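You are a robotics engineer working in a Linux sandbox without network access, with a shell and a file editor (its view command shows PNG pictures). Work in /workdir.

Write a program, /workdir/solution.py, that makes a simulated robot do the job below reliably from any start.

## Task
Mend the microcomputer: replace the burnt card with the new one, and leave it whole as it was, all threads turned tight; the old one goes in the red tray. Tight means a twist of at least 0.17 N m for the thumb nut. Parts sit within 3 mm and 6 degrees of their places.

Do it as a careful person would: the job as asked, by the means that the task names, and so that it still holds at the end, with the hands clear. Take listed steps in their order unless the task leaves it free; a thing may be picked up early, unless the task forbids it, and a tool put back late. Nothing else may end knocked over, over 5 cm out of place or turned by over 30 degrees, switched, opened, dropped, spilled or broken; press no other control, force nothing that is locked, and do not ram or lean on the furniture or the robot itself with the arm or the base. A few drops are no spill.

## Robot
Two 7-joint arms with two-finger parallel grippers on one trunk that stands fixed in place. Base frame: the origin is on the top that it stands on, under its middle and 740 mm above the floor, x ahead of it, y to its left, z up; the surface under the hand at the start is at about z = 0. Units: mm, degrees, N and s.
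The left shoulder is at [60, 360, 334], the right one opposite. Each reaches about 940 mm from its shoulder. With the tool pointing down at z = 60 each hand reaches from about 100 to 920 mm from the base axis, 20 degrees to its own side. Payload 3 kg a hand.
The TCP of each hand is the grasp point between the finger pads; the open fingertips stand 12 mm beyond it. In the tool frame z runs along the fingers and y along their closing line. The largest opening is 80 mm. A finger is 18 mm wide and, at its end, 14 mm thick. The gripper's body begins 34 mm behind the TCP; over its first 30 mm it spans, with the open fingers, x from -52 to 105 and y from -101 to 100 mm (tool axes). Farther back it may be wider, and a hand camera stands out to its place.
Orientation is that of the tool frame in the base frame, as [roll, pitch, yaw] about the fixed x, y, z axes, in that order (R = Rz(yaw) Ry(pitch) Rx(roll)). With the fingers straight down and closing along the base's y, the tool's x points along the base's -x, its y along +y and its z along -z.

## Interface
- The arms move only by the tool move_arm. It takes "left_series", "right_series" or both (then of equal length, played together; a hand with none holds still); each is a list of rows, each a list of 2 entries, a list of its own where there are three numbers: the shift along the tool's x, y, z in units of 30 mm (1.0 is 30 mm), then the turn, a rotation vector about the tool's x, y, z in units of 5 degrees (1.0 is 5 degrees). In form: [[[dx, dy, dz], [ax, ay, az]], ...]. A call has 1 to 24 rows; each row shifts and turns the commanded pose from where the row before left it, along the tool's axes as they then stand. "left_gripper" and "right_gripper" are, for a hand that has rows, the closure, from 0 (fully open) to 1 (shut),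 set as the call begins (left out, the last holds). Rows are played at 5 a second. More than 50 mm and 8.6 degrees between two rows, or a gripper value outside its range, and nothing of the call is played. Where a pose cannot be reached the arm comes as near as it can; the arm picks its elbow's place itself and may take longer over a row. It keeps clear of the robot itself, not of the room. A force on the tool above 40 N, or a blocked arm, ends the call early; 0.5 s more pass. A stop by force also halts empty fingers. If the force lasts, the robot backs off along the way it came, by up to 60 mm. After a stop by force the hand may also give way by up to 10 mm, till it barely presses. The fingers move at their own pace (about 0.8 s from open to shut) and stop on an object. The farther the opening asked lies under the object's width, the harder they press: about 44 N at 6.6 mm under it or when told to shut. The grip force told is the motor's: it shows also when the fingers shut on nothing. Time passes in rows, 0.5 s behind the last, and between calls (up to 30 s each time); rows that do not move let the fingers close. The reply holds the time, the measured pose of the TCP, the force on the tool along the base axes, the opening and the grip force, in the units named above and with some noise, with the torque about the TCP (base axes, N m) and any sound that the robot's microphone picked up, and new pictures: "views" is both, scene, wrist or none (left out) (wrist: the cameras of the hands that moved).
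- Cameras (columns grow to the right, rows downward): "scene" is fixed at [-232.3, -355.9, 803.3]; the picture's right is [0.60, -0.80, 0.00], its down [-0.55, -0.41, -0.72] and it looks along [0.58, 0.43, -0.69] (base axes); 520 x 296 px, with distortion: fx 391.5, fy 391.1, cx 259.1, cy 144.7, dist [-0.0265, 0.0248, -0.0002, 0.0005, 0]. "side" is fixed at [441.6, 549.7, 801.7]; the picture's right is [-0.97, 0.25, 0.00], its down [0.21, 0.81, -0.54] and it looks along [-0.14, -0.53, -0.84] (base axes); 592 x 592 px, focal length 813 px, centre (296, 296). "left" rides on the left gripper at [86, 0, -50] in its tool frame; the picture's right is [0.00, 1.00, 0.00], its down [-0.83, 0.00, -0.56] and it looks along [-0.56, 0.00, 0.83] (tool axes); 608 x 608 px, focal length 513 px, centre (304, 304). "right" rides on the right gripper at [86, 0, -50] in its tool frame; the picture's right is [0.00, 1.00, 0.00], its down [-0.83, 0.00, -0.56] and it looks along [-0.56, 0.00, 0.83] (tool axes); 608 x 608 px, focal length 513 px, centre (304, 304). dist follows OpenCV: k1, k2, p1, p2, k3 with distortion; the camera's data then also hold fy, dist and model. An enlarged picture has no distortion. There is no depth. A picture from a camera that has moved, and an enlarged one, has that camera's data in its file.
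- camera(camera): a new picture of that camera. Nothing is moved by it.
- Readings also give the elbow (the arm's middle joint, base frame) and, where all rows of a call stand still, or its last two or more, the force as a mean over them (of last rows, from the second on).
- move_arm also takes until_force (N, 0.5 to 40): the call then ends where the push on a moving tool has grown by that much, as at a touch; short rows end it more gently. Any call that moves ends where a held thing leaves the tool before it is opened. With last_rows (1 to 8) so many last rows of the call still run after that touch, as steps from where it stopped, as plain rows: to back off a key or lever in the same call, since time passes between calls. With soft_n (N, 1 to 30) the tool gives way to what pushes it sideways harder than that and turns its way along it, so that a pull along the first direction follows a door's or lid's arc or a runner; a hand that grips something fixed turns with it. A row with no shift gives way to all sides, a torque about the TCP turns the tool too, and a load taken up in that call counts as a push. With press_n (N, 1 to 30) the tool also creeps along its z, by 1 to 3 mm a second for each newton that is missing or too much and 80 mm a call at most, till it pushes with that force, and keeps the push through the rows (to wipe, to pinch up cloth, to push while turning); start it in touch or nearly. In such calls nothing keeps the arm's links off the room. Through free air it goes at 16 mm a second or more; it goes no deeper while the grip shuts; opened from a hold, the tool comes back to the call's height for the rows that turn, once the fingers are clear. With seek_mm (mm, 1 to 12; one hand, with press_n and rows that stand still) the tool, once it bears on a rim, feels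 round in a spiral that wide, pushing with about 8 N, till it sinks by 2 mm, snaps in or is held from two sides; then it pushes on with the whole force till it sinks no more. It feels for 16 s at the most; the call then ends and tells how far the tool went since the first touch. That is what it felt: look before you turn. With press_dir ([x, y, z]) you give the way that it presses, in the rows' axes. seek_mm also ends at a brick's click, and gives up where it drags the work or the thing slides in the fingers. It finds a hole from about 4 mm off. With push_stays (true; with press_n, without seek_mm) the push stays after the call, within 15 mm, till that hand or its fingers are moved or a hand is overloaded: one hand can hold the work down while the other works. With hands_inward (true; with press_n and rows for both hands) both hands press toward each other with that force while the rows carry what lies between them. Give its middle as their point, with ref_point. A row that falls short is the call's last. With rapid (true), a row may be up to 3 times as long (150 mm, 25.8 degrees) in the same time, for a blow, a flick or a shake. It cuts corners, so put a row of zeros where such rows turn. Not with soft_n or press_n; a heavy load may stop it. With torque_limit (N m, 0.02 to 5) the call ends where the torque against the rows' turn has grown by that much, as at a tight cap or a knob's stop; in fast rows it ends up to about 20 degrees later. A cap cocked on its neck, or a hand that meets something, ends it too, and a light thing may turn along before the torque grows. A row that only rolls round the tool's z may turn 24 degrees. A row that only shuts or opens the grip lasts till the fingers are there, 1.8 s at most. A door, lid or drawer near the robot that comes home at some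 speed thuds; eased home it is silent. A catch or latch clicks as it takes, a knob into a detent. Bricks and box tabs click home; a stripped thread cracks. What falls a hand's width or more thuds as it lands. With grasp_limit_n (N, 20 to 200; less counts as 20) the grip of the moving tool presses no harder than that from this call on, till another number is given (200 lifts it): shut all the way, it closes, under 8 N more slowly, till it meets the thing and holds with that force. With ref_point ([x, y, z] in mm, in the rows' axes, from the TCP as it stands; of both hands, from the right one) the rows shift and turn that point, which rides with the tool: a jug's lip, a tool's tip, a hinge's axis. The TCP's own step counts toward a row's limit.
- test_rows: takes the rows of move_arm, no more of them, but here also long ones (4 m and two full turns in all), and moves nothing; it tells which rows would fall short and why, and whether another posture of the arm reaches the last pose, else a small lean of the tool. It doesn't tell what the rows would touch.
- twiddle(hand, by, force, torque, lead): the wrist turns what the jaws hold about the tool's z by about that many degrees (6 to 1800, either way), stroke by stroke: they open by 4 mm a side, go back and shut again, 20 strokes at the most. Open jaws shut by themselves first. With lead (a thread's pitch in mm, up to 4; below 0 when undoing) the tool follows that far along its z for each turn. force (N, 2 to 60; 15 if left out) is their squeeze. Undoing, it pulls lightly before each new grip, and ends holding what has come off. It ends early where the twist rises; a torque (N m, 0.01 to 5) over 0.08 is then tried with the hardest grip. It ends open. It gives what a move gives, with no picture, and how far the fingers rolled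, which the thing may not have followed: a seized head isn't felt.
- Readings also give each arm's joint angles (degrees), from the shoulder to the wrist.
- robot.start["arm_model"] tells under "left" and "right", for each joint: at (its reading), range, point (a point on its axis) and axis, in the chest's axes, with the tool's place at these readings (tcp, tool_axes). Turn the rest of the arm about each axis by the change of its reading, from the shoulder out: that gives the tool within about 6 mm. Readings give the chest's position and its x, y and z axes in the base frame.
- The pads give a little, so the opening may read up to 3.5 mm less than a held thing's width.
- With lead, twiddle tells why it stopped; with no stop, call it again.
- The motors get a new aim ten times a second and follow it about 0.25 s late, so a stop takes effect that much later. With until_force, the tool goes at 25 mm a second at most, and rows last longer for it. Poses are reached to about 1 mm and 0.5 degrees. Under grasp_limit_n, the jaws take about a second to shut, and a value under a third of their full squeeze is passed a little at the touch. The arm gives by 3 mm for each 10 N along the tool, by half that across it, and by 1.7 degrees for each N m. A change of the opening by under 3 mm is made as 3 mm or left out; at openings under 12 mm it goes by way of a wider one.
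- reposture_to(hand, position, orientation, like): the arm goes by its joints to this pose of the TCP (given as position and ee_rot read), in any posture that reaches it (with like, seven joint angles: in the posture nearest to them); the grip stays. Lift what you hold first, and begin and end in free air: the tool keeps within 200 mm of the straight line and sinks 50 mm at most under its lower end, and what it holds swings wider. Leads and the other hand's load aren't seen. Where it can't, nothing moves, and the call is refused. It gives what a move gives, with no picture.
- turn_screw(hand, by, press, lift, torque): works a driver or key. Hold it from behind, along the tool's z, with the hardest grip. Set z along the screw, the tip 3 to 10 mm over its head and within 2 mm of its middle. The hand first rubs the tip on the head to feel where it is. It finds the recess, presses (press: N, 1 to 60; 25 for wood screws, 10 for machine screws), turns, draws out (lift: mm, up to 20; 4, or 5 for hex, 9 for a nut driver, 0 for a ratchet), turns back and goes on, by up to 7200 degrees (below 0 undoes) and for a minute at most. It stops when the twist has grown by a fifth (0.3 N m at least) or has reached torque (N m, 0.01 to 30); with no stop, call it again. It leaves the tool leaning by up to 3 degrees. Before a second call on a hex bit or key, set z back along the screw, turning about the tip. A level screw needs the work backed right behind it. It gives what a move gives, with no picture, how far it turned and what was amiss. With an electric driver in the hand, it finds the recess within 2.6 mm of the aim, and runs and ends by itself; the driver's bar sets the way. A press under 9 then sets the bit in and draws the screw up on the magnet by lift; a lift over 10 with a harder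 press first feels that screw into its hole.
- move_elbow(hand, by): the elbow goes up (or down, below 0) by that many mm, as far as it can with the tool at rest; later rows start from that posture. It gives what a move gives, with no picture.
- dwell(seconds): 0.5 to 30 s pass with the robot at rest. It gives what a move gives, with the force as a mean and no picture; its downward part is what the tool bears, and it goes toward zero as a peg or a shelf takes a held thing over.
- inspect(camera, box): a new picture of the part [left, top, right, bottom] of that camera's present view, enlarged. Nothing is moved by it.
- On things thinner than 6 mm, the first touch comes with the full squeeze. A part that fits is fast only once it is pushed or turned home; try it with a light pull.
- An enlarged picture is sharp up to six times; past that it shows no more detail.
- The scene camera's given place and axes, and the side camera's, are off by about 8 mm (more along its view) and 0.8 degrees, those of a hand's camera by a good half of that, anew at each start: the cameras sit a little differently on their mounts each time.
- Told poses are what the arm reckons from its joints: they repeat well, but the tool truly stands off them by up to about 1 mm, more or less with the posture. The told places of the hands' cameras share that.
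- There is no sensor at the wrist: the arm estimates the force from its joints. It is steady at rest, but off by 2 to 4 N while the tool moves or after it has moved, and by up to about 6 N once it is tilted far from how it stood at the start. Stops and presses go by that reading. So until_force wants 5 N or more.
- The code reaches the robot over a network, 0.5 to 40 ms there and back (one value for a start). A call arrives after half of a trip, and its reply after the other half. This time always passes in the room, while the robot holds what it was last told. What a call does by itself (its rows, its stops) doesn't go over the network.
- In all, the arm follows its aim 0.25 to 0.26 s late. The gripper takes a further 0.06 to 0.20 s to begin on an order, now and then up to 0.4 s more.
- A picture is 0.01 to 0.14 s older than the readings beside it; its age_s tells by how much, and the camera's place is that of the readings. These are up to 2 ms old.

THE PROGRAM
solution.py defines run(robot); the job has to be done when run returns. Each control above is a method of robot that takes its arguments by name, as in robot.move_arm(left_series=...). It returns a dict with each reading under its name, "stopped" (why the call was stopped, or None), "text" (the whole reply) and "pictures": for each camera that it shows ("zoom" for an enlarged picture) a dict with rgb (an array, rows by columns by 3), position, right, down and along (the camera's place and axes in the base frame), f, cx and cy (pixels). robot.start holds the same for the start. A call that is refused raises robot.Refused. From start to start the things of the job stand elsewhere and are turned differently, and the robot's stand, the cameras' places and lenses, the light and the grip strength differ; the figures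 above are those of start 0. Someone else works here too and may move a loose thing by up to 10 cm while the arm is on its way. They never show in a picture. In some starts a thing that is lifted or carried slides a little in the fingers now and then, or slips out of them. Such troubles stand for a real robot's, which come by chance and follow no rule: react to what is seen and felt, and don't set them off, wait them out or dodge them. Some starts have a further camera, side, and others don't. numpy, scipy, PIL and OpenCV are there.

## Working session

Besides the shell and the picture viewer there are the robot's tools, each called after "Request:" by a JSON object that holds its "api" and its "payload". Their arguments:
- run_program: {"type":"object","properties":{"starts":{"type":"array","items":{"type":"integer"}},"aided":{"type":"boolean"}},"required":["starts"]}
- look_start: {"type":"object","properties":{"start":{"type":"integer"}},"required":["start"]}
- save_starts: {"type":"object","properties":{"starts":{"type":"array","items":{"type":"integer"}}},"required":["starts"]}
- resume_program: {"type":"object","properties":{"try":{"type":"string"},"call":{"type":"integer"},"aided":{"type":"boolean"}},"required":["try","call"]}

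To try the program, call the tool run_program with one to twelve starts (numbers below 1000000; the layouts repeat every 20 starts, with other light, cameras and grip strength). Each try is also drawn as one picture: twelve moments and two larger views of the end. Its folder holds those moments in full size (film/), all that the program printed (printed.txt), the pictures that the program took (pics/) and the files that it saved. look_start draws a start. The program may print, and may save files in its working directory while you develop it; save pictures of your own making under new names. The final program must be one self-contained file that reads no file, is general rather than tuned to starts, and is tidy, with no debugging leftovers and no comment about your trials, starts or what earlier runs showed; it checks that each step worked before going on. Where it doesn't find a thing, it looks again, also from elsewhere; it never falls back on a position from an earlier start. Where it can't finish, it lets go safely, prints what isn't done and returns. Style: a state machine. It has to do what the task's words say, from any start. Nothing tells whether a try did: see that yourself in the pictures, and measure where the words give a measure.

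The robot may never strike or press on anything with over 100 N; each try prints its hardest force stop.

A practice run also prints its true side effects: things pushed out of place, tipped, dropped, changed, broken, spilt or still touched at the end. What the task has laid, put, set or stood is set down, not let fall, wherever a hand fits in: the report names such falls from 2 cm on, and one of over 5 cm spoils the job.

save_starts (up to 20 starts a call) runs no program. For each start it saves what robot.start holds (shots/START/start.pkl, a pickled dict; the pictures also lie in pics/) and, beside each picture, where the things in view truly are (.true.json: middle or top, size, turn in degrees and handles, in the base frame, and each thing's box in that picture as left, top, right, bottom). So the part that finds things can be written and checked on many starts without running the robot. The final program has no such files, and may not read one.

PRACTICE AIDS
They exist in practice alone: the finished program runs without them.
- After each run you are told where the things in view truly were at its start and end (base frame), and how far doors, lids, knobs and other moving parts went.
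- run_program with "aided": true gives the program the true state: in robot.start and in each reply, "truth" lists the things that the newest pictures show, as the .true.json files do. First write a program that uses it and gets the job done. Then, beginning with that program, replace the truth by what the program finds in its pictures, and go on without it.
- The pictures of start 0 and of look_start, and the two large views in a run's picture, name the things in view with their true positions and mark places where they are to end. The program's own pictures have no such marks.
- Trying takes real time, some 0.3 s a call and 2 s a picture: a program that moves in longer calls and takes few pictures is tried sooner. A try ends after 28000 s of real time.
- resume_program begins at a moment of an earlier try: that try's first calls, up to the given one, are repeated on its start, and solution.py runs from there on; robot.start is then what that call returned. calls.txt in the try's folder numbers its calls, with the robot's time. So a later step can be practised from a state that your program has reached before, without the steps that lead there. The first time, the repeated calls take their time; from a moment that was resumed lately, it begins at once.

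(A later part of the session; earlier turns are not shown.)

Request:
{"api": "run_program", "payload": {"starts": [56,62,63,64,65,66,68,70,71,72], "aided": true}}

```text
start 56: the program ran to its end; ended at 736 s after 413 calls; force stops 0; side effects: none; picture: runs/018_start56/film.png
truly, at the start (base frame, mm): cage lid middle [280.0, 90.0, 115.0], turned -90.0 degrees; processor card middle [280.0, 132.0, 66.0], turned -90.0 degrees; new card middle [152.0, 185.0, 41.0], turned -81.0 degrees; program card middle [280.0, 76.0, 66.0], turned -90.0 degrees; serial card middle [280.0, 48.0, 66.0], turned -90.0 degrees; thumb nut middle [280.0, 162.0, 114.0], turned -90.0 degrees; thumb nut middle [280.0, 18.0, 114.0], turned -90.0 degrees; burnt card middle [280.0, 104.0, 66.0], turned -90.0 degrees; red tray top [326.0, -106.0, 4.0], turned 92.0 degrees; leaflet middle [574.0, 127.0, 133.0], turned -108.0 degrees; red tray middle [326.0, -106.0, 13.0], turned -88.0 degrees; white rig board middle [423.0, -260.0, 11.0], turned -88.0 degrees; card cage middle [280.0, 90.0, 58.0], turned -90.0 degrees; nylon spacer middle [261.0, -207.0, 8.0], turned -90.0 degrees
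truly, at the end (base frame, mm): cage lid middle [279.0, 90.0, 115.0], turned -90.0 degrees; processor card middle [279.0, 133.0, 66.0], turned -90.0 degrees; new card middle [279.0, 105.0, 66.0], turned -90.0 degrees; program card middle [279.0, 77.0, 66.0], turned -90.0 degrees; serial card middle [279.0, 49.0, 66.0], turned -90.0 degrees; thumb nut middle [279.0, 163.0, 114.0], turned 148.0 degrees; thumb nut middle [279.0, 19.0, 114.0], turned 164.0 degrees; burnt card middle [321.0, -117.0, 7.0], turned -115.0 degrees; red tray top [326.0, -106.0, 4.0], turned 92.0 degrees; white kit box left side middle [159.0, -1032.0, 2.0], turned to 0.0 degrees (shut 90.0, open 0.0); white kit box left front ear middle [61.0, -1032.0, 2.0], turned to -0.0 degrees (shut 90.0, open 0.0); pink chip case middle [267.0, -954.0, 10.0], turned -95.0 degrees; black cartridge middle [270.0, -876.0, 9.0], turned -84.0 degrees; white kit box left back ear middle [254.0, -1032.0, 2.0], turned to 0.0 degrees (shut 90.0, open 0.0); white kit box front wall middle [63.0, -1140.0, 2.0], turned to -0.0 degrees (shut 90.0, open 0.0); white kit box middle [159.0, -1140.0, 2.0], turned -90.0 degrees
truly, parts that move: white kit box left side turns from 90 (shut) to 0 (open) degrees: 0 at the start, 0 to 0 on the way, 0 at the end; white kit box left front ear turns from 90 (shut) to 0 (open) degrees: -0 at the start, -0 to -0 on the way, -0 at the end; white kit box left back ear turns from 90 (shut) to 0 (open) degrees: 0 at the start, 0 to 0 on the way, 0 at the end; white kit box front wall turns from 90 (shut) to 0 (open) degrees: -0 at the start, -0 to -0 on the way, -0 at the end
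The microcomputer is mended.

start 62: the program ran to its end; ended at 738 s after 412 calls; force stops 0; side effects: none; picture: runs/018_start62/film.png
truly, at the start (base frame, mm): cage lid middle [280.0, 90.0, 115.0], turned -90.0 degrees; processor card middle [280.0, 132.0, 66.0], turned -90.0 degrees; new card middle [241.0, 236.0, 41.0], turned -92.0 degrees; program card middle [280.0, 76.0, 66.0], turned -90.0 degrees; serial card middle [280.0, 48.0, 66.0], turned -90.0 degrees; thumb nut middle [280.0, 162.0, 114.0], turned -90.0 degrees; thumb nut middle [280.0, 18.0, 114.0], turned -90.0 degrees; burnt card middle [280.0, 104.0, 66.0], turned -90.0 degrees; red tray top [213.0, -75.0, 4.0], turned 79.0 degrees; leaflet middle [616.0, 37.0, 133.0], turned -100.0 degrees; white rig board middle [423.0, -260.0, 11.0], turned -88.0 degrees; red rig board middle [333.0, -260.0, 11.0], turned -93.0 degrees; leaflet middle [640.0, -420.0, 133.0], turned -90.0 degrees; card stand middle [241.0, 237.0, 22.0], turned -92.0 degrees; nylon spacer middle [261.0, -207.0, 8.0], turned -90.0 degrees; card cage middle [280.0, 90.0, 58.0], turned -90.0 degrees
truly, at the end (base frame, mm): cage lid middle [278.0, 88.0, 115.0], turned -89.0 degrees; processor card middle [277.0, 130.0, 66.0], turned -89.0 degrees; new card middle [277.0, 102.0, 66.0], turned -89.0 degrees; program card middle [278.0, 74.0, 66.0], turned -89.0 degrees; serial card middle [278.0, 46.0, 66.0], turned -89.0 degrees; thumb nut middle [276.0, 160.0, 114.0], turned 166.0 degrees; thumb nut middle [279.0, 16.0, 114.0], turned -85.0 degrees; burnt card middle [216.0, -58.0, 9.0], turned 76.0 degrees; red tray top [213.0, -75.0, 4.0], turned 79.0 degrees; white kit box left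 side middle [159.0, -1032.0, 2.0], turned to 0.0 degrees (shut 90.0, open 0.0); white kit box left front ear middle [61.0, -1032.0, 2.0], turned to -0.0 degrees (shut 90.0, open 0.0); pink chip case middle [267.0, -954.0, 10.0], turned -95.0 degrees; black cartridge middle [270.0, -876.0, 9.0], turned -84.0 degrees; white kit box left back ear middle [254.0, -1032.0, 2.0], turned to 0.0 degrees (shut 90.0, open 0.0); white kit box middle [159.0, -1140.0, 2.0], turned -90.0 degrees; white kit box front wall middle [63.0, -1140.0, 2.0], turned to -0.0 degrees (shut 90.0, open 0.0)
truly, parts that move: white kit box left side turns from 90 (shut) to 0 (open) degrees: 0 at the start, 0 to 0 on the way, 0 at the end; white kit box left front ear turns from 90 (shut) to 0 (open) degrees: -0 at the start, -0 to -0 on the way, -0 at the end; white kit box left back ear turns from 90 (shut) to 0 (open) degrees: 0 at the start, 0 to 0 on the way, 0 at the end; white kit box front wall turns from 90 (shut) to 0 (open) degrees: -0 at the start, -0 to -0 on the way, -0 at the end
The microcomputer is mended.

start 63: the program ran to its end; ended at 810 s after 456 calls; force stops 0; side effects: none; picture: runs/018_start63/film.png
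truly, at the start (base frame, mm): cage lid middle [230.0, -10.0, 115.0], turned -90.0 degrees; processor card middle [230.0, 32.0, 66.0], turned -90.0 degrees; new card middle [178.0, 128.0, 41.0], turned -95.0 degrees; program card middle [230.0, -24.0, 66.0], turned -90.0 degrees; serial card middle [230.0, -52.0, 66.0], turned -90.0 degrees; thumb nut middle [230.0, 62.0, 114.0], turned -90.0 degrees; thumb nut middle [230.0, -82.0, 114.0], turned -90.0 degrees; burnt card middle [230.0, 4.0, 66.0], turned -90.0 degrees; red tray top [195.0, -215.0, 4.0], turned 98.0 degrees; leaflet middle [590.0, -520.0, 133.0], turned -90.0 degrees; leaflet middle [570.0, 14.0, 133.0], turned -84.0 degrees; white rig board middle [373.0, -360.0, 11.0], turned -88.0 degrees; red rig board middle [283.0, -360.0, 11.0], turned -93.0 degrees; rig base middle [305.0, -520.0, 48.0], turned -90.0 degrees; card cage middle [230.0, -10.0, 58.0], turned -90.0 degrees; nylon spacer middle [211.0, -307.0, 8.0], turned -90.0 degrees
truly, at the end (base frame, mm): cage lid middle [228.0, -10.0, 115.0], turned -90.0 degrees; processor card middle [229.0, 33.0, 66.0], turned -90.0 degrees; new card middle [229.0, 5.0, 66.0], turned -90.0 degrees; program card middle [229.0, -23.0, 66.0], turned -90.0 degrees; serial card middle [228.0, -51.0, 66.0], turned -90.0 degrees; thumb nut middle [229.0, 63.0, 114.0], turned 157.0 degrees; thumb nut middle [228.0, -81.0, 114.0], turned -83.0 degrees; burnt card middle [200.0, -226.0, 7.0], turned -61.0 degrees; red tray top [195.0, -215.0, 4.0], turned 98.0 degrees; black cartridge middle [220.0, -976.0, 9.0], turned -84.0 degrees; pink chip case middle [217.0, -1054.0, 10.0], turned -95.0 degrees; white kit box left side middle [109.0, -1132.0, 2.0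], turned to 0.0 degrees (shut 90.0, open 0.0); white kit box left back ear middle [204.0, -1132.0, 2.0], turned to 0.0 degrees (shut 90.0, open 0.0)
truly, parts that move: white kit box left side turns from 90 (shut) to 0 (open) degrees: 0 at the start, 0 to 0 on the way, 0 at the end; white kit box left back ear turns from 90 (shut) to 0 (open) degrees: 0 at the start, 0 to 0 on the way, 0 at the end
put the lid aside: the lid slipped out of the fingers
put the lid on: the lid does not go over the studs
The microcomputer is mended.

start 64: the program ran to its end; ended at 903 s after 555 calls; force stops 0; side effects: none; picture: runs/018_start64/film.png
truly, at the start (base frame, mm): cage lid middle [280.0, -10.0, 115.0], turned -90.0 degrees; processor card middle [280.0, 32.0, 66.0], turned -90.0 degrees; new card middle [180.0, 170.0, 41.0], turned -76.0 degrees; program card middle [280.0, -24.0, 66.0], turned -90.0 degrees; serial card middle [280.0, -52.0, 66.0], turned -90.0 degrees; thumb nut middle [280.0, 62.0, 114.0], turned -90.0 degrees; thumb nut middle [280.0, -82.0, 114.0], turned -90.0 degrees; burnt card middle [280.0, 4.0, 66.0], turned -90.0 degrees; red tray top [230.0, -189.0, 4.0], turned 70.0 degrees; leaflet middle [640.0, -520.0, 133.0], turned -90.0 degrees; leaflet middle [525.0, 114.0, 133.0], turned -106.0 degrees; white rig board middle [423.0, -360.0, 11.0], turned -88.0 degrees; red rig board middle [333.0, -360.0, 11.0], turned -93.0 degrees; rig base middle [355.0, -520.0, 48.0], turned -90.0 degrees
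truly, at the end (base frame, mm): cage lid middle [276.0, -15.0, 115.0], turned -89.0 degrees; processor card middle [276.0, 27.0, 66.0], turned -89.0 degrees; new card middle [276.0, -1.0, 66.0], turned -89.0 degrees; program card middle [276.0, -29.0, 66.0], turned -89.0 degrees; serial card middle [277.0, -57.0, 66.0], turned -89.0 degrees; thumb nut middle [275.0, 57.0, 114.0], turned -137.0 degrees; thumb nut middle [277.0, -87.0, 114.0], turned -12.0 degrees; burnt card middle [236.0, -201.0, 7.0], turned -59.0 degrees; red tray top [230.0, -189.0, 4.0], turned 70.0 degrees; black cartridge middle [270.0, -976.0, 9.0], turned -84.0 degrees; pink chip case middle [267.0, -1054.0, 10.0], turned -95.0 degrees; white kit box left side middle [159.0, -1132.0, 2.0], turned to 0.0 degrees (shut 90.0, open 0.0); white kit box left front ear middle [61.0, -1132.0, 2.0], turned to -0.0 degrees (shut 90.0, open 0.0)
truly, parts that move: white kit box left side turns from 90 (shut) to 0 (open) degrees: 0 at the start, 0 to 0 on the way, 0 at the end; white kit box left front ear turns from 90 (shut) to 0 (open) degrees: -0 at the start, -0 to -0 on the way, -0 at the end
The microcomputer is mended.

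start 65: the program ran to its end; ended at 894 s after 519 calls; force stops 0; side effects: none; picture: runs/018_start65/film.png
truly, at the start (base frame, mm): cage lid middle [230.0, -10.0, 115.0], turned -90.0 degrees; processor card middle [230.0, 32.0, 66.0], turned -90.0 degrees; new card middle [196.0, 158.0, 41.0], turned -74.0 degrees; program card middle [230.0, -24.0, 66.0], turned -90.0 degrees; serial card middle [230.0, -52.0, 66.0], turned -90.0 degrees; thumb nut middle [230.0, 62.0, 114.0], turned -90.0 degrees; thumb nut middle [230.0, -82.0, 114.0], turned -90.0 degrees; burnt card middle [230.0, 4.0, 66.0], turned -90.0 degrees; red tray top [259.0, -207.0, 4.0], turned 124.0 degrees; leaflet middle [544.0, 1.0, 133.0], turned -86.0 degrees; leaflet middle [590.0, -520.0, 133.0], turned -90.0 degrees; white rig board middle [373.0, -360.0, 11.0], turned -88.0 degrees; red rig board middle [283.0, -360.0, 11.0], turned -93.0 degrees; red tray middle [259.0, -207.0, 13.0], turned -56.0 degrees; rig base middle [305.0, -520.0, 48.0], turned -90.0 degrees; nylon spacer middle [211.0, -307.0, 8.0], turned -90.0 degrees
truly, at the end (base frame, mm): cage lid middle [228.0, -11.0, 115.0], turned -91.0 degrees; processor card middle [228.0, 31.0, 66.0], turned -91.0 degrees; new card middle [228.0, 3.0, 66.0], turned -91.0 degrees; program card middle [227.0, -25.0, 66.0], turned -91.0 degrees; serial card middle [227.0, -53.0, 66.0], turned -91.0 degrees; thumb nut middle [229.0, 62.0, 114.0], turned -141.0 degrees; thumb nut middle [227.0, -82.0, 114.0], turned -125.0 degrees; burnt card middle [252.0, -216.0, 7.0], turned -125.0 degrees; red tray top [259.0, -207.0, 4.0], turned 124.0 degrees; black cartridge middle [220.0, -976.0, 9.0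], turned -84.0 degrees; pink chip case middle [217.0, -1054.0, 10.0], turned -95.0 degrees; white kit box left side middle [108.0, -1132.0, 2.0], turned to 0.0 degrees (shut 90.0, open 0.0); white kit box left back ear middle [203.0, -1132.0, 2.0], turned to 0.0 degrees (shut 90.0, open 0.0); white kit box left front ear middle [10.0, -1132.0, 2.0], turned to -0.0 degrees (shut 90.0, open 0.0)
truly, parts that move: white kit box left side turns from 90 (shut) to 0 (open) degrees: 0 at the start, 0 to 0 on the way, 0 at the end; white kit box left back ear turns from 90 (shut) to 0 (open) degrees: 0 at the start, 0 to 0 on the way, 0 at the end; white kit box left front ear turns from 90 (shut) to 0 (open) degrees: -0 at the start, -0 to -0 on the way, -0 at the end
put the new card in its slot: the new card does not go into its slot
set the right nut on its stud: the right nut slipped out of the fingers
set the left nut on its stud: the left nut slipped out of the fingers
The microcomputer is mended.

start 66: the program ran to its end; ended at 745 s after 428 calls; force stops 0; side effects: none; picture: runs/018_start66/film.png
truly, at the start (base frame, mm): cage lid middle [280.0, -10.0, 115.0], turned -90.0 degrees; processor card middle [280.0, 32.0, 66.0], turned -90.0 degrees; new card middle [157.0, 144.0, 41.0], turned -77.0 degrees; program card middle [280.0, -24.0, 66.0], turned -90.0 degrees; serial card middle [280.0, -52.0, 66.0], turned -90.0 degrees; thumb nut middle [280.0, 62.0, 114.0], turned -90.0 degrees; thumb nut middle [280.0, -82.0, 114.0], turned -90.0 degrees; burnt card middle [280.0, 4.0, 66.0], turned -90.0 degrees; red tray top [324.0, -213.0, 4.0], turned 91.0 degrees; leaflet middle [602.0, -50.0, 133.0], turned -102.0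 degrees; white rig board middle [423.0, -360.0, 11.0], turned -88.0 degrees; red rig board middle [333.0, -360.0, 11.0], turned -93.0 degrees; red tray middle [324.0, -213.0, 13.0], turned -89.0 degrees; leaflet middle [640.0, -520.0, 133.0], turned -90.0 degrees; nylon spacer middle [261.0, -307.0, 8.0], turned -90.0 degrees; nylon spacer middle [257.0, -350.0, 8.0], turned -90.0 degrees
truly, at the end (base frame, mm): cage lid middle [278.0, -11.0, 115.0], turned -90.0 degrees; processor card middle [278.0, 31.0, 66.0], turned -90.0 degrees; new card middle [278.0, 3.0, 66.0], turned -90.0 degrees; program card middle [278.0, -25.0, 66.0], turned -90.0 degrees; serial card middle [278.0, -53.0, 66.0], turned -90.0 degrees; thumb nut middle [279.0, 61.0, 114.0], turned 103.0 degrees; thumb nut middle [278.0, -83.0, 114.0], turned -165.0 degrees; burnt card middle [318.0, -223.0, 7.0], turned -118.0 degrees; red tray top [324.0, -213.0, 4.0], turned 91.0 degrees; black cartridge middle [270.0, -976.0, 9.0], turned -84.0 degrees; pink chip case middle [267.0, -1054.0, 10.0], turned -95.0 degrees; white kit box left side middle [159.0, -1132.0, 2.0], turned to 0.0 degrees (shut 90.0, open 0.0); white kit box left front ear middle [61.0, -1132.0, 2.0], turned to -0.0 degrees (shut 90.0, open 0.0)
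truly, parts that move: white kit box left side turns from 90 (shut) to 0 (open) degrees: 0 at the start, 0 to 0 on the way, 0 at the end; white kit box left front ear turns from 90 (shut) to 0 (open) degrees: -0 at the start, -0 to -0 on the way, -0 at the end
put the lid aside: the lid slipped out of the fingers
The microcomputer is mended.

start 68: the program ran to its end; ended at 1106 s after 632 calls; force stops 0; side effects: none; picture: runs/018_start68/film.png
truly, at the start (base frame, mm): cage lid middle [230.0, -60.0, 115.0], turned -90.0 degrees; processor card middle [230.0, -18.0, 66.0], turned -90.0 degrees; new card middle [139.0, 103.0, 41.0], turned -106.0 degrees; program card middle [230.0, -74.0, 66.0], turned -90.0 degrees; serial card middle [230.0, -102.0, 66.0], turned -90.0 degrees; thumb nut middle [230.0, 12.0, 114.0], turned -90.0 degrees; thumb nut middle [230.0, -132.0, 114.0], turned -90.0 degrees; burnt card middle [230.0, -46.0, 66.0], turned -90.0 degrees; red tray top [206.0, -231.0, 4.0], turned 80.0 degrees; leaflet middle [494.0, -38.0, 133.0], turned -104.0 degrees; white rig board middle [373.0, -410.0, 11.0], turned -88.0 degrees; leaflet middle [590.0, -570.0, 133.0], turned -90.0 degrees; red rig board middle [283.0, -410.0, 11.0], turned -93.0 degrees; rig base middle [305.0, -570.0, 48.0], turned -90.0 degrees; nylon spacer middle [211.0, -443.0, 8.0], turned -90.0 degrees; nylon spacer middle [207.0, -400.0, 8.0], turned -90.0 degrees
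truly, at the end (base frame, mm): cage lid middle [225.0, -63.0, 115.0], turned -88.0 degrees; processor card middle [224.0, -21.0, 66.0], turned -88.0 degrees; new card middle [225.0, -48.0, 66.0], turned -88.0 degrees; program card middle [226.0, -76.0, 66.0], turned -88.0 degrees; serial card middle [227.0, -104.0, 66.0], turned -88.0 degrees; thumb nut middle [223.0, 10.0, 114.0], turned -71.0 degrees; thumb nut middle [228.0, -134.0, 114.0], turned 145.0 degrees; burnt card middle [209.0, -243.0, 9.0], turned -80.0 degrees; red tray top [206.0, -231.0, 4.0], turned 80.0 degrees; black cartridge middle [220.0, -1026.0, 9.0], turned -84.0 degrees; pink chip case middle [217.0, -1104.0, 10.0], turned -95.0 degrees
The microcomputer is mended.

start 70: the program ran to its end; ended at 797 s after 447 calls; force stops 0; side effects: none; picture: runs/018_start70/film.png
truly, at the start (base frame, mm): cage lid middle [280.0, 90.0, 115.0], turned -90.0 degrees; processor card middle [280.0, 132.0, 66.0], turned -90.0 degrees; new card middle [144.0, 150.0, 41.0], turned -61.0 degrees; program card middle [280.0, 76.0, 66.0], turned -90.0 degrees; serial card middle [280.0, 48.0, 66.0], turned -90.0 degrees; thumb nut middle [280.0, 162.0, 114.0], turned -90.0 degrees; thumb nut middle [280.0, 18.0, 114.0], turned -90.0 degrees; burnt card middle [280.0, 104.0, 66.0], turned -90.0 degrees; red tray top [174.0, -77.0, 4.0], turned 93.0 degrees; leaflet middle [527.0, 118.0, 133.0], turned -86.0 degrees; card cage middle [280.0, 90.0, 58.0], turned -90.0 degrees; white rig board middle [423.0, -260.0, 11.0], turned -88.0 degrees; leaflet middle [640.0, -420.0, 133.0], turned -90.0 degrees
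truly, at the end (base frame, mm): cage lid middle [279.0, 89.0, 115.0], turned -92.0 degrees; processor card middle [281.0, 131.0, 66.0], turned -92.0 degrees; new card middle [279.0, 103.0, 66.0], turned -92.0 degrees; program card middle [278.0, 75.0, 66.0], turned -92.0 degrees; serial card middle [277.0, 47.0, 66.0], turned -92.0 degrees; thumb nut middle [282.0, 161.0, 114.0], turned -108.0 degrees; thumb nut middle [276.0, 17.0, 114.0], turned 165.0 degrees; burnt card middle [162.0, -82.0, 7.0], turned -154.0 degrees; red tray top [174.0, -77.0, 4.0], turned 93.0 degrees; white kit box left side middle [158.0, -1032.0, 2.0], turned to 0.0 degrees (shut 90.0, open 0.0); white kit box left front ear middle [60.0, -1032.0, 2.0], turned to -0.0 degrees (shut 90.0, open 0.0); pink chip case middle [267.0, -954.0, 10.0], turned -95.0 degrees; black cartridge middle [270.0, -876.0, 9.0], turned -84.0 degrees; white kit box left back ear middle [253.0, -1032.0, 2.0], turned to 0.0 degrees (shut 90.0, open 0.0); white kit box front wall middle [63.0, -1140.0, 2.0], turned to -0.0 degrees (shut 90.0, open 0.0); white kit box middle [158.0, -1140.0, 2.0], turned -90.0 degrees
truly, parts that move: white kit box left side turns from 90 (shut) to 0 (open) degrees: 0 at the start, 0 to 0 on the way, 0 at the end; white kit box left front ear turns from 90 (shut) to 0 (open) degrees: -0 at the start, -0 to -0 on the way, -0 at the end; white kit box left back ear turns from 90 (shut) to 0 (open) degrees: 0 at the start, 0 to 0 on the way, 0 at the end; white kit box front wall turns from 90 (shut) to 0 (open) degrees: -0 at the start, -0 to -0 on the way, -0 at the end
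put the left nut aside: the left nut slipped out of the fingers
The microcomputer is mended.

start 71: the program ran to its end; ended at 579 s after 318 calls; force stops 0; side effects: none; picture: runs/018_start71/film.png
truly, at the start (base frame, mm): cage lid middle [280.0, -10.0, 115.0], turned -90.0 degrees; processor card middle [280.0, 32.0, 66.0], turned -90.0 degrees; new card middle [308.0, 138.0, 41.0], turned -113.0 degrees; program card middle [280.0, -24.0, 66.0], turned -90.0 degrees; serial card middle [280.0, -52.0, 66.0], turned -90.0 degrees; thumb nut middle [280.0, 62.0, 114.0], turned -90.0 degrees; thumb nut middle [280.0, -82.0, 114.0], turned -90.0 degrees; burnt card middle [280.0, 4.0, 66.0], turned -90.0 degrees; red tray top [307.0, -196.0, 4.0], turned 97.0 degrees; leaflet middle [549.0, -6.0, 133.0], turned -102.0 degrees; leaflet middle [640.0, -520.0, 133.0], turned -90.0 degrees; white rig board middle [423.0, -360.0, 11.0], turned -88.0 degrees; red rig board middle [333.0, -360.0, 11.0], turned -93.0 degrees; rig base middle [355.0, -520.0, 48.0], turned -90.0 degrees; card stand middle [309.0, 138.0, 22.0], turned -113.0 degrees; red tray middle [307.0, -196.0, 13.0], turned -83.0 degrees
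truly, at the end (base frame, mm): cage lid middle [404.0, 275.0, 13.0], turned -120.0 degrees; processor card middle [280.0, 32.0, 66.0], turned -90.0 degrees; new card middle [285.0, 93.0, 30.0], turned -95.0 degrees; program card middle [280.0, -24.0, 66.0], turned -90.0 degrees; serial card middle [280.0, -52.0, 66.0], turned -90.0 degrees; thumb nut middle [149.0, 100.0, 9.0], turned -64.0 degrees; thumb nut middle [163.0, -125.0, 9.0], turned -44.0 degrees; burnt card middle [297.0, -207.0, 7.0], turned -122.0 degrees; red tray top [307.0, -196.0, 4.0], turned 97.0 degrees; black cartridge middle [270.0, -976.0, 9.0], turned -84.0 degrees; pink chip case middle [267.0, -1054.0, 10.0], turned -95.0 degrees; white kit box left side middle [159.0, -1132.0, 2.0], turned to 0.0 degrees (shut 90.0, open 0.0); white kit box left front ear middle [61.0, -1132.0, 2.0], turned to -0.0 degrees (shut 90.0, open 0.0)
truly, parts that move: white kit box left side turns from 90 (shut) to 0 (open) degrees: 0 at the start, 0 to 0 on the way, 0 at the end; white kit box left front ear turns from 90 (shut) to 0 (open) degrees: -0 at the start, -0 to -0 on the way, -0 at the end
pull the burnt card: the burnt card slipped out of the fingers
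put the new card in its slot: the new card slipped out of the fingers
put the new card in its slot: the fingers missed the new card
put the new card in its slot: the fingers missed the new card
put the new card in its slot: the fingers missed the new card
put the new card in its slot: the new card is not where it was
put the new card in its slot: the fingers missed the new card
put the new card in its slot: the fingers missed the new card
put the new card in its slot: the new card is not where it was
put the new card in its slot: the new card is not where it was
Not done: put the new card in its slot; press the new card home; put the lid on; set the right nut on its stud; tighten the right nut; set the left nut on its stud; tighten the left nut; take the hands away

start 72: the program ran to its end; ended at 797 s after 454 calls; force stops 0; side effects: none; picture: runs/018_start72/film.png
truly, at the start (base frame, mm): cage lid middle [230.0, 40.0, 115.0], turned -90.0 degrees; new card middle [269.0, 215.0, 41.0], turned -66.0 degrees; thumb nut middle [230.0, 112.0, 114.0], turned -90.0 degrees; thumb nut middle [230.0, -32.0, 114.0], turned -90.0 degrees; red tray top [247.0, -162.0, 4.0], turned 0.0 degrees; leaflet middle [501.0, 22.0, 133.0], turned -106.0 degrees; leaflet middle [590.0, -470.0, 133.0], turned -90.0 degrees; white rig board middle [373.0, -310.0, 11.0], turned -88.0 degrees; card stand middle [269.0, 215.0, 22.0], turned -66.0 degrees
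truly, at the end (base frame, mm): cage lid middle [230.0, 39.0, 115.0], turned -91.0 degrees; new card middle [231.0, 54.0, 66.0], turned -91.0 degrees; program card middle [230.0, 26.0, 66.0], turned -91.0 degrees; serial card middle [230.0, -2.0, 66.0], turned -91.0 degrees; thumb nut middle [232.0, 112.0, 114.0], turned 138.0 degrees; thumb nut middle [229.0, -32.0, 114.0], turned 143.0 degrees; burnt card middle [244.0, -168.0, 7.0], turned -122.0 degrees; red tray top [247.0, -163.0, 4.0], turned 0.0 degrees; black cartridge middle [220.0, -926.0, 9.0], turned -84.0 degrees; pink chip case middle [217.0, -1004.0, 10.0], turned -95.0 degrees; white kit box left side middle [108.0, -1082.0, 2.0], turned to 0.0 degrees (shut 90.0, open 0.0); white kit box left back ear middle [203.0, -1082.0, 2.0], turned to 0.0 degrees (shut 90.0, open 0.0); white kit box left front ear middle [10.0, -1082.0, 2.0], turned to -0.0 degrees (shut 90.0, open 0.0)
truly, parts that move: white kit box left side turns from 90 (shut) to 0 (open) degrees: 0 at the start, 0 to 0 on the way, 0 at the end; white kit box left back ear turns from 90 (shut) to 0 (open) degrees: 0 at the start, 0 to 0 on the way, 0 at the end; white kit box left front ear turns from 90 (shut) to 0 (open) degrees: -0 at the start, -0 to -0 on the way, -0 at the end
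The microcomputer is mended.
```

```bash
cd /workdir/dev; ls; wc -l *.py; cat build.py; cat lq.sh lg.sh; ls ../runs | tail -20
```

```text
_t.py
arm.py
base.py
build.py
build.sh
dbg.py
e1.py
e10.py
e2.py
e3.py
e4.py
e5.py
e6.py
e7.py
e8.py
e9.py
ed.py
h_drop.py
h_t1.py
job.py
kin.py
lg.sh
lib.py
lidvis.py
lq.sh
mont.py
old
parts
pio.py
pm.py
py
room.py
t1.py
t2.py
t3.py
t4.py
t5.py
t6.py
t7.py
things.py
tools.py
vis.py
vis_old.py
    11 _t.py
   243 arm.py
    54 base.py
    15 build.py
   110 dbg.py
    26 e1.py
    74 e10.py
    24 e2.py
    43 e3.py
    58 e4.py
    83 e5.py
    26 e6.py
   124 e7.py
   161 e8.py
    60 e9.py
     2 ed.py
    16 h_drop.py
    26 h_t1.py
   704 job.py
    44 kin.py
    60 lib.py
    71 lidvis.py
    23 mont.py
     7 pio.py
     8 pm.py
   102 room.py
    11 t1.py
    11 t2.py
    25 t3.py
    47 t4.py
    12 t5.py
    11 t6.py
    25 t7.py
   339 things.py
    39 tools.py
   345 vis.py
   282 vis_old.py
  3322 total
import sys,re,pickle,base64,py_compile
a=sys.argv[1:]
parts=open('/workdir/dev/parts').read().split()
src=''.join(open('/workdir/dev/'+f).read() for f in parts)
if a[:1]==['final']:
    src=''.join(l for l in src.splitlines(True) if not l.rstrip().endswith('#dev'))
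else:
    src+=open('/workdir/dev/dbg.py').read()
    for x in a:
        if x.endswith('.py'): src+='\n\n'+open(x).read()
        if x.endswith('.bin'):
            st=pickle.load(open('/workdir/shots/0/start.pkl','rb')); st.pop('pictures',None)
            src+="\nBLOB = %r\n"%base64.b64encode(pickle.dumps((open(x,'rb').read(),st))).decode()
open('/workdir/solution.py','w').write(src)
compile(src,'solution.py','exec'); print(len(src.splitlines()),'lines')
#!/bin/bash
# lg.sh run from to [width]  : compact log between call numbers
awk -v a=${2:-0} -v b=${3:-99999} '{ if (match($0,/^  #[0-9]+/)) n=substr($0,4,RLENGTH-3)+0; if (n>=a && n<=b) print }' /workdir/runs/$1/log.txt | grep -v ' picture ' | sed -e 's/ q\[[^]]*\]//' -e 's/stopped in row [0-9]* ([a-z]* hand): //' -e 's/the force on the tool changed by as much as was asked[^|]*/TOUCH/' -e 's/the torque grew by the amount asked[^|]*/TORQUE/' -e 's/stops so far: [0-9]*, the hardest at [0-9]* N//' -e 's/^ *//' -e 's/\.00\b//g' | grep -v -E "refit|TRUE (cage|lid|.* nut)|in hand" | cut -c1-${4:-150}
#!/bin/bash
# lg.sh run from to [width]  : compact log between call numbers
awk -v a=${2:-0} -v b=${3:-99999} '{ if (match($0,/^  #[0-9]+/)) n=substr($0,4,RLENGTH-3)+0; if (n>=a && n<=b) print }' /workdir/runs/$1/log.txt | grep -v ' picture ' | sed -e 's/ q\[[^]]*\]//' -e 's/stopped in row [0-9]* ([a-z]* hand): //' -e 's/the force on the tool changed by as much as was asked[^|]*/TOUCH/' -e 's/the torque grew by the amount asked[^|]*/TORQUE/' -e 's/stops so far: [0-9]*, the hardest at [0-9]* N//' -e 's/^ *//' -e 's/\.00\b//g' | cut -c1-${4:-150}
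015_start42
015_start45
015_start47
016_start42
017_start42
017_start47
017_start49
017_start55
017_start56
017_start61
018_start56
018_start62
018_start63
018_start64
018_start65
018_start66
018_start68
018_start70
018_start71
018_start72
```

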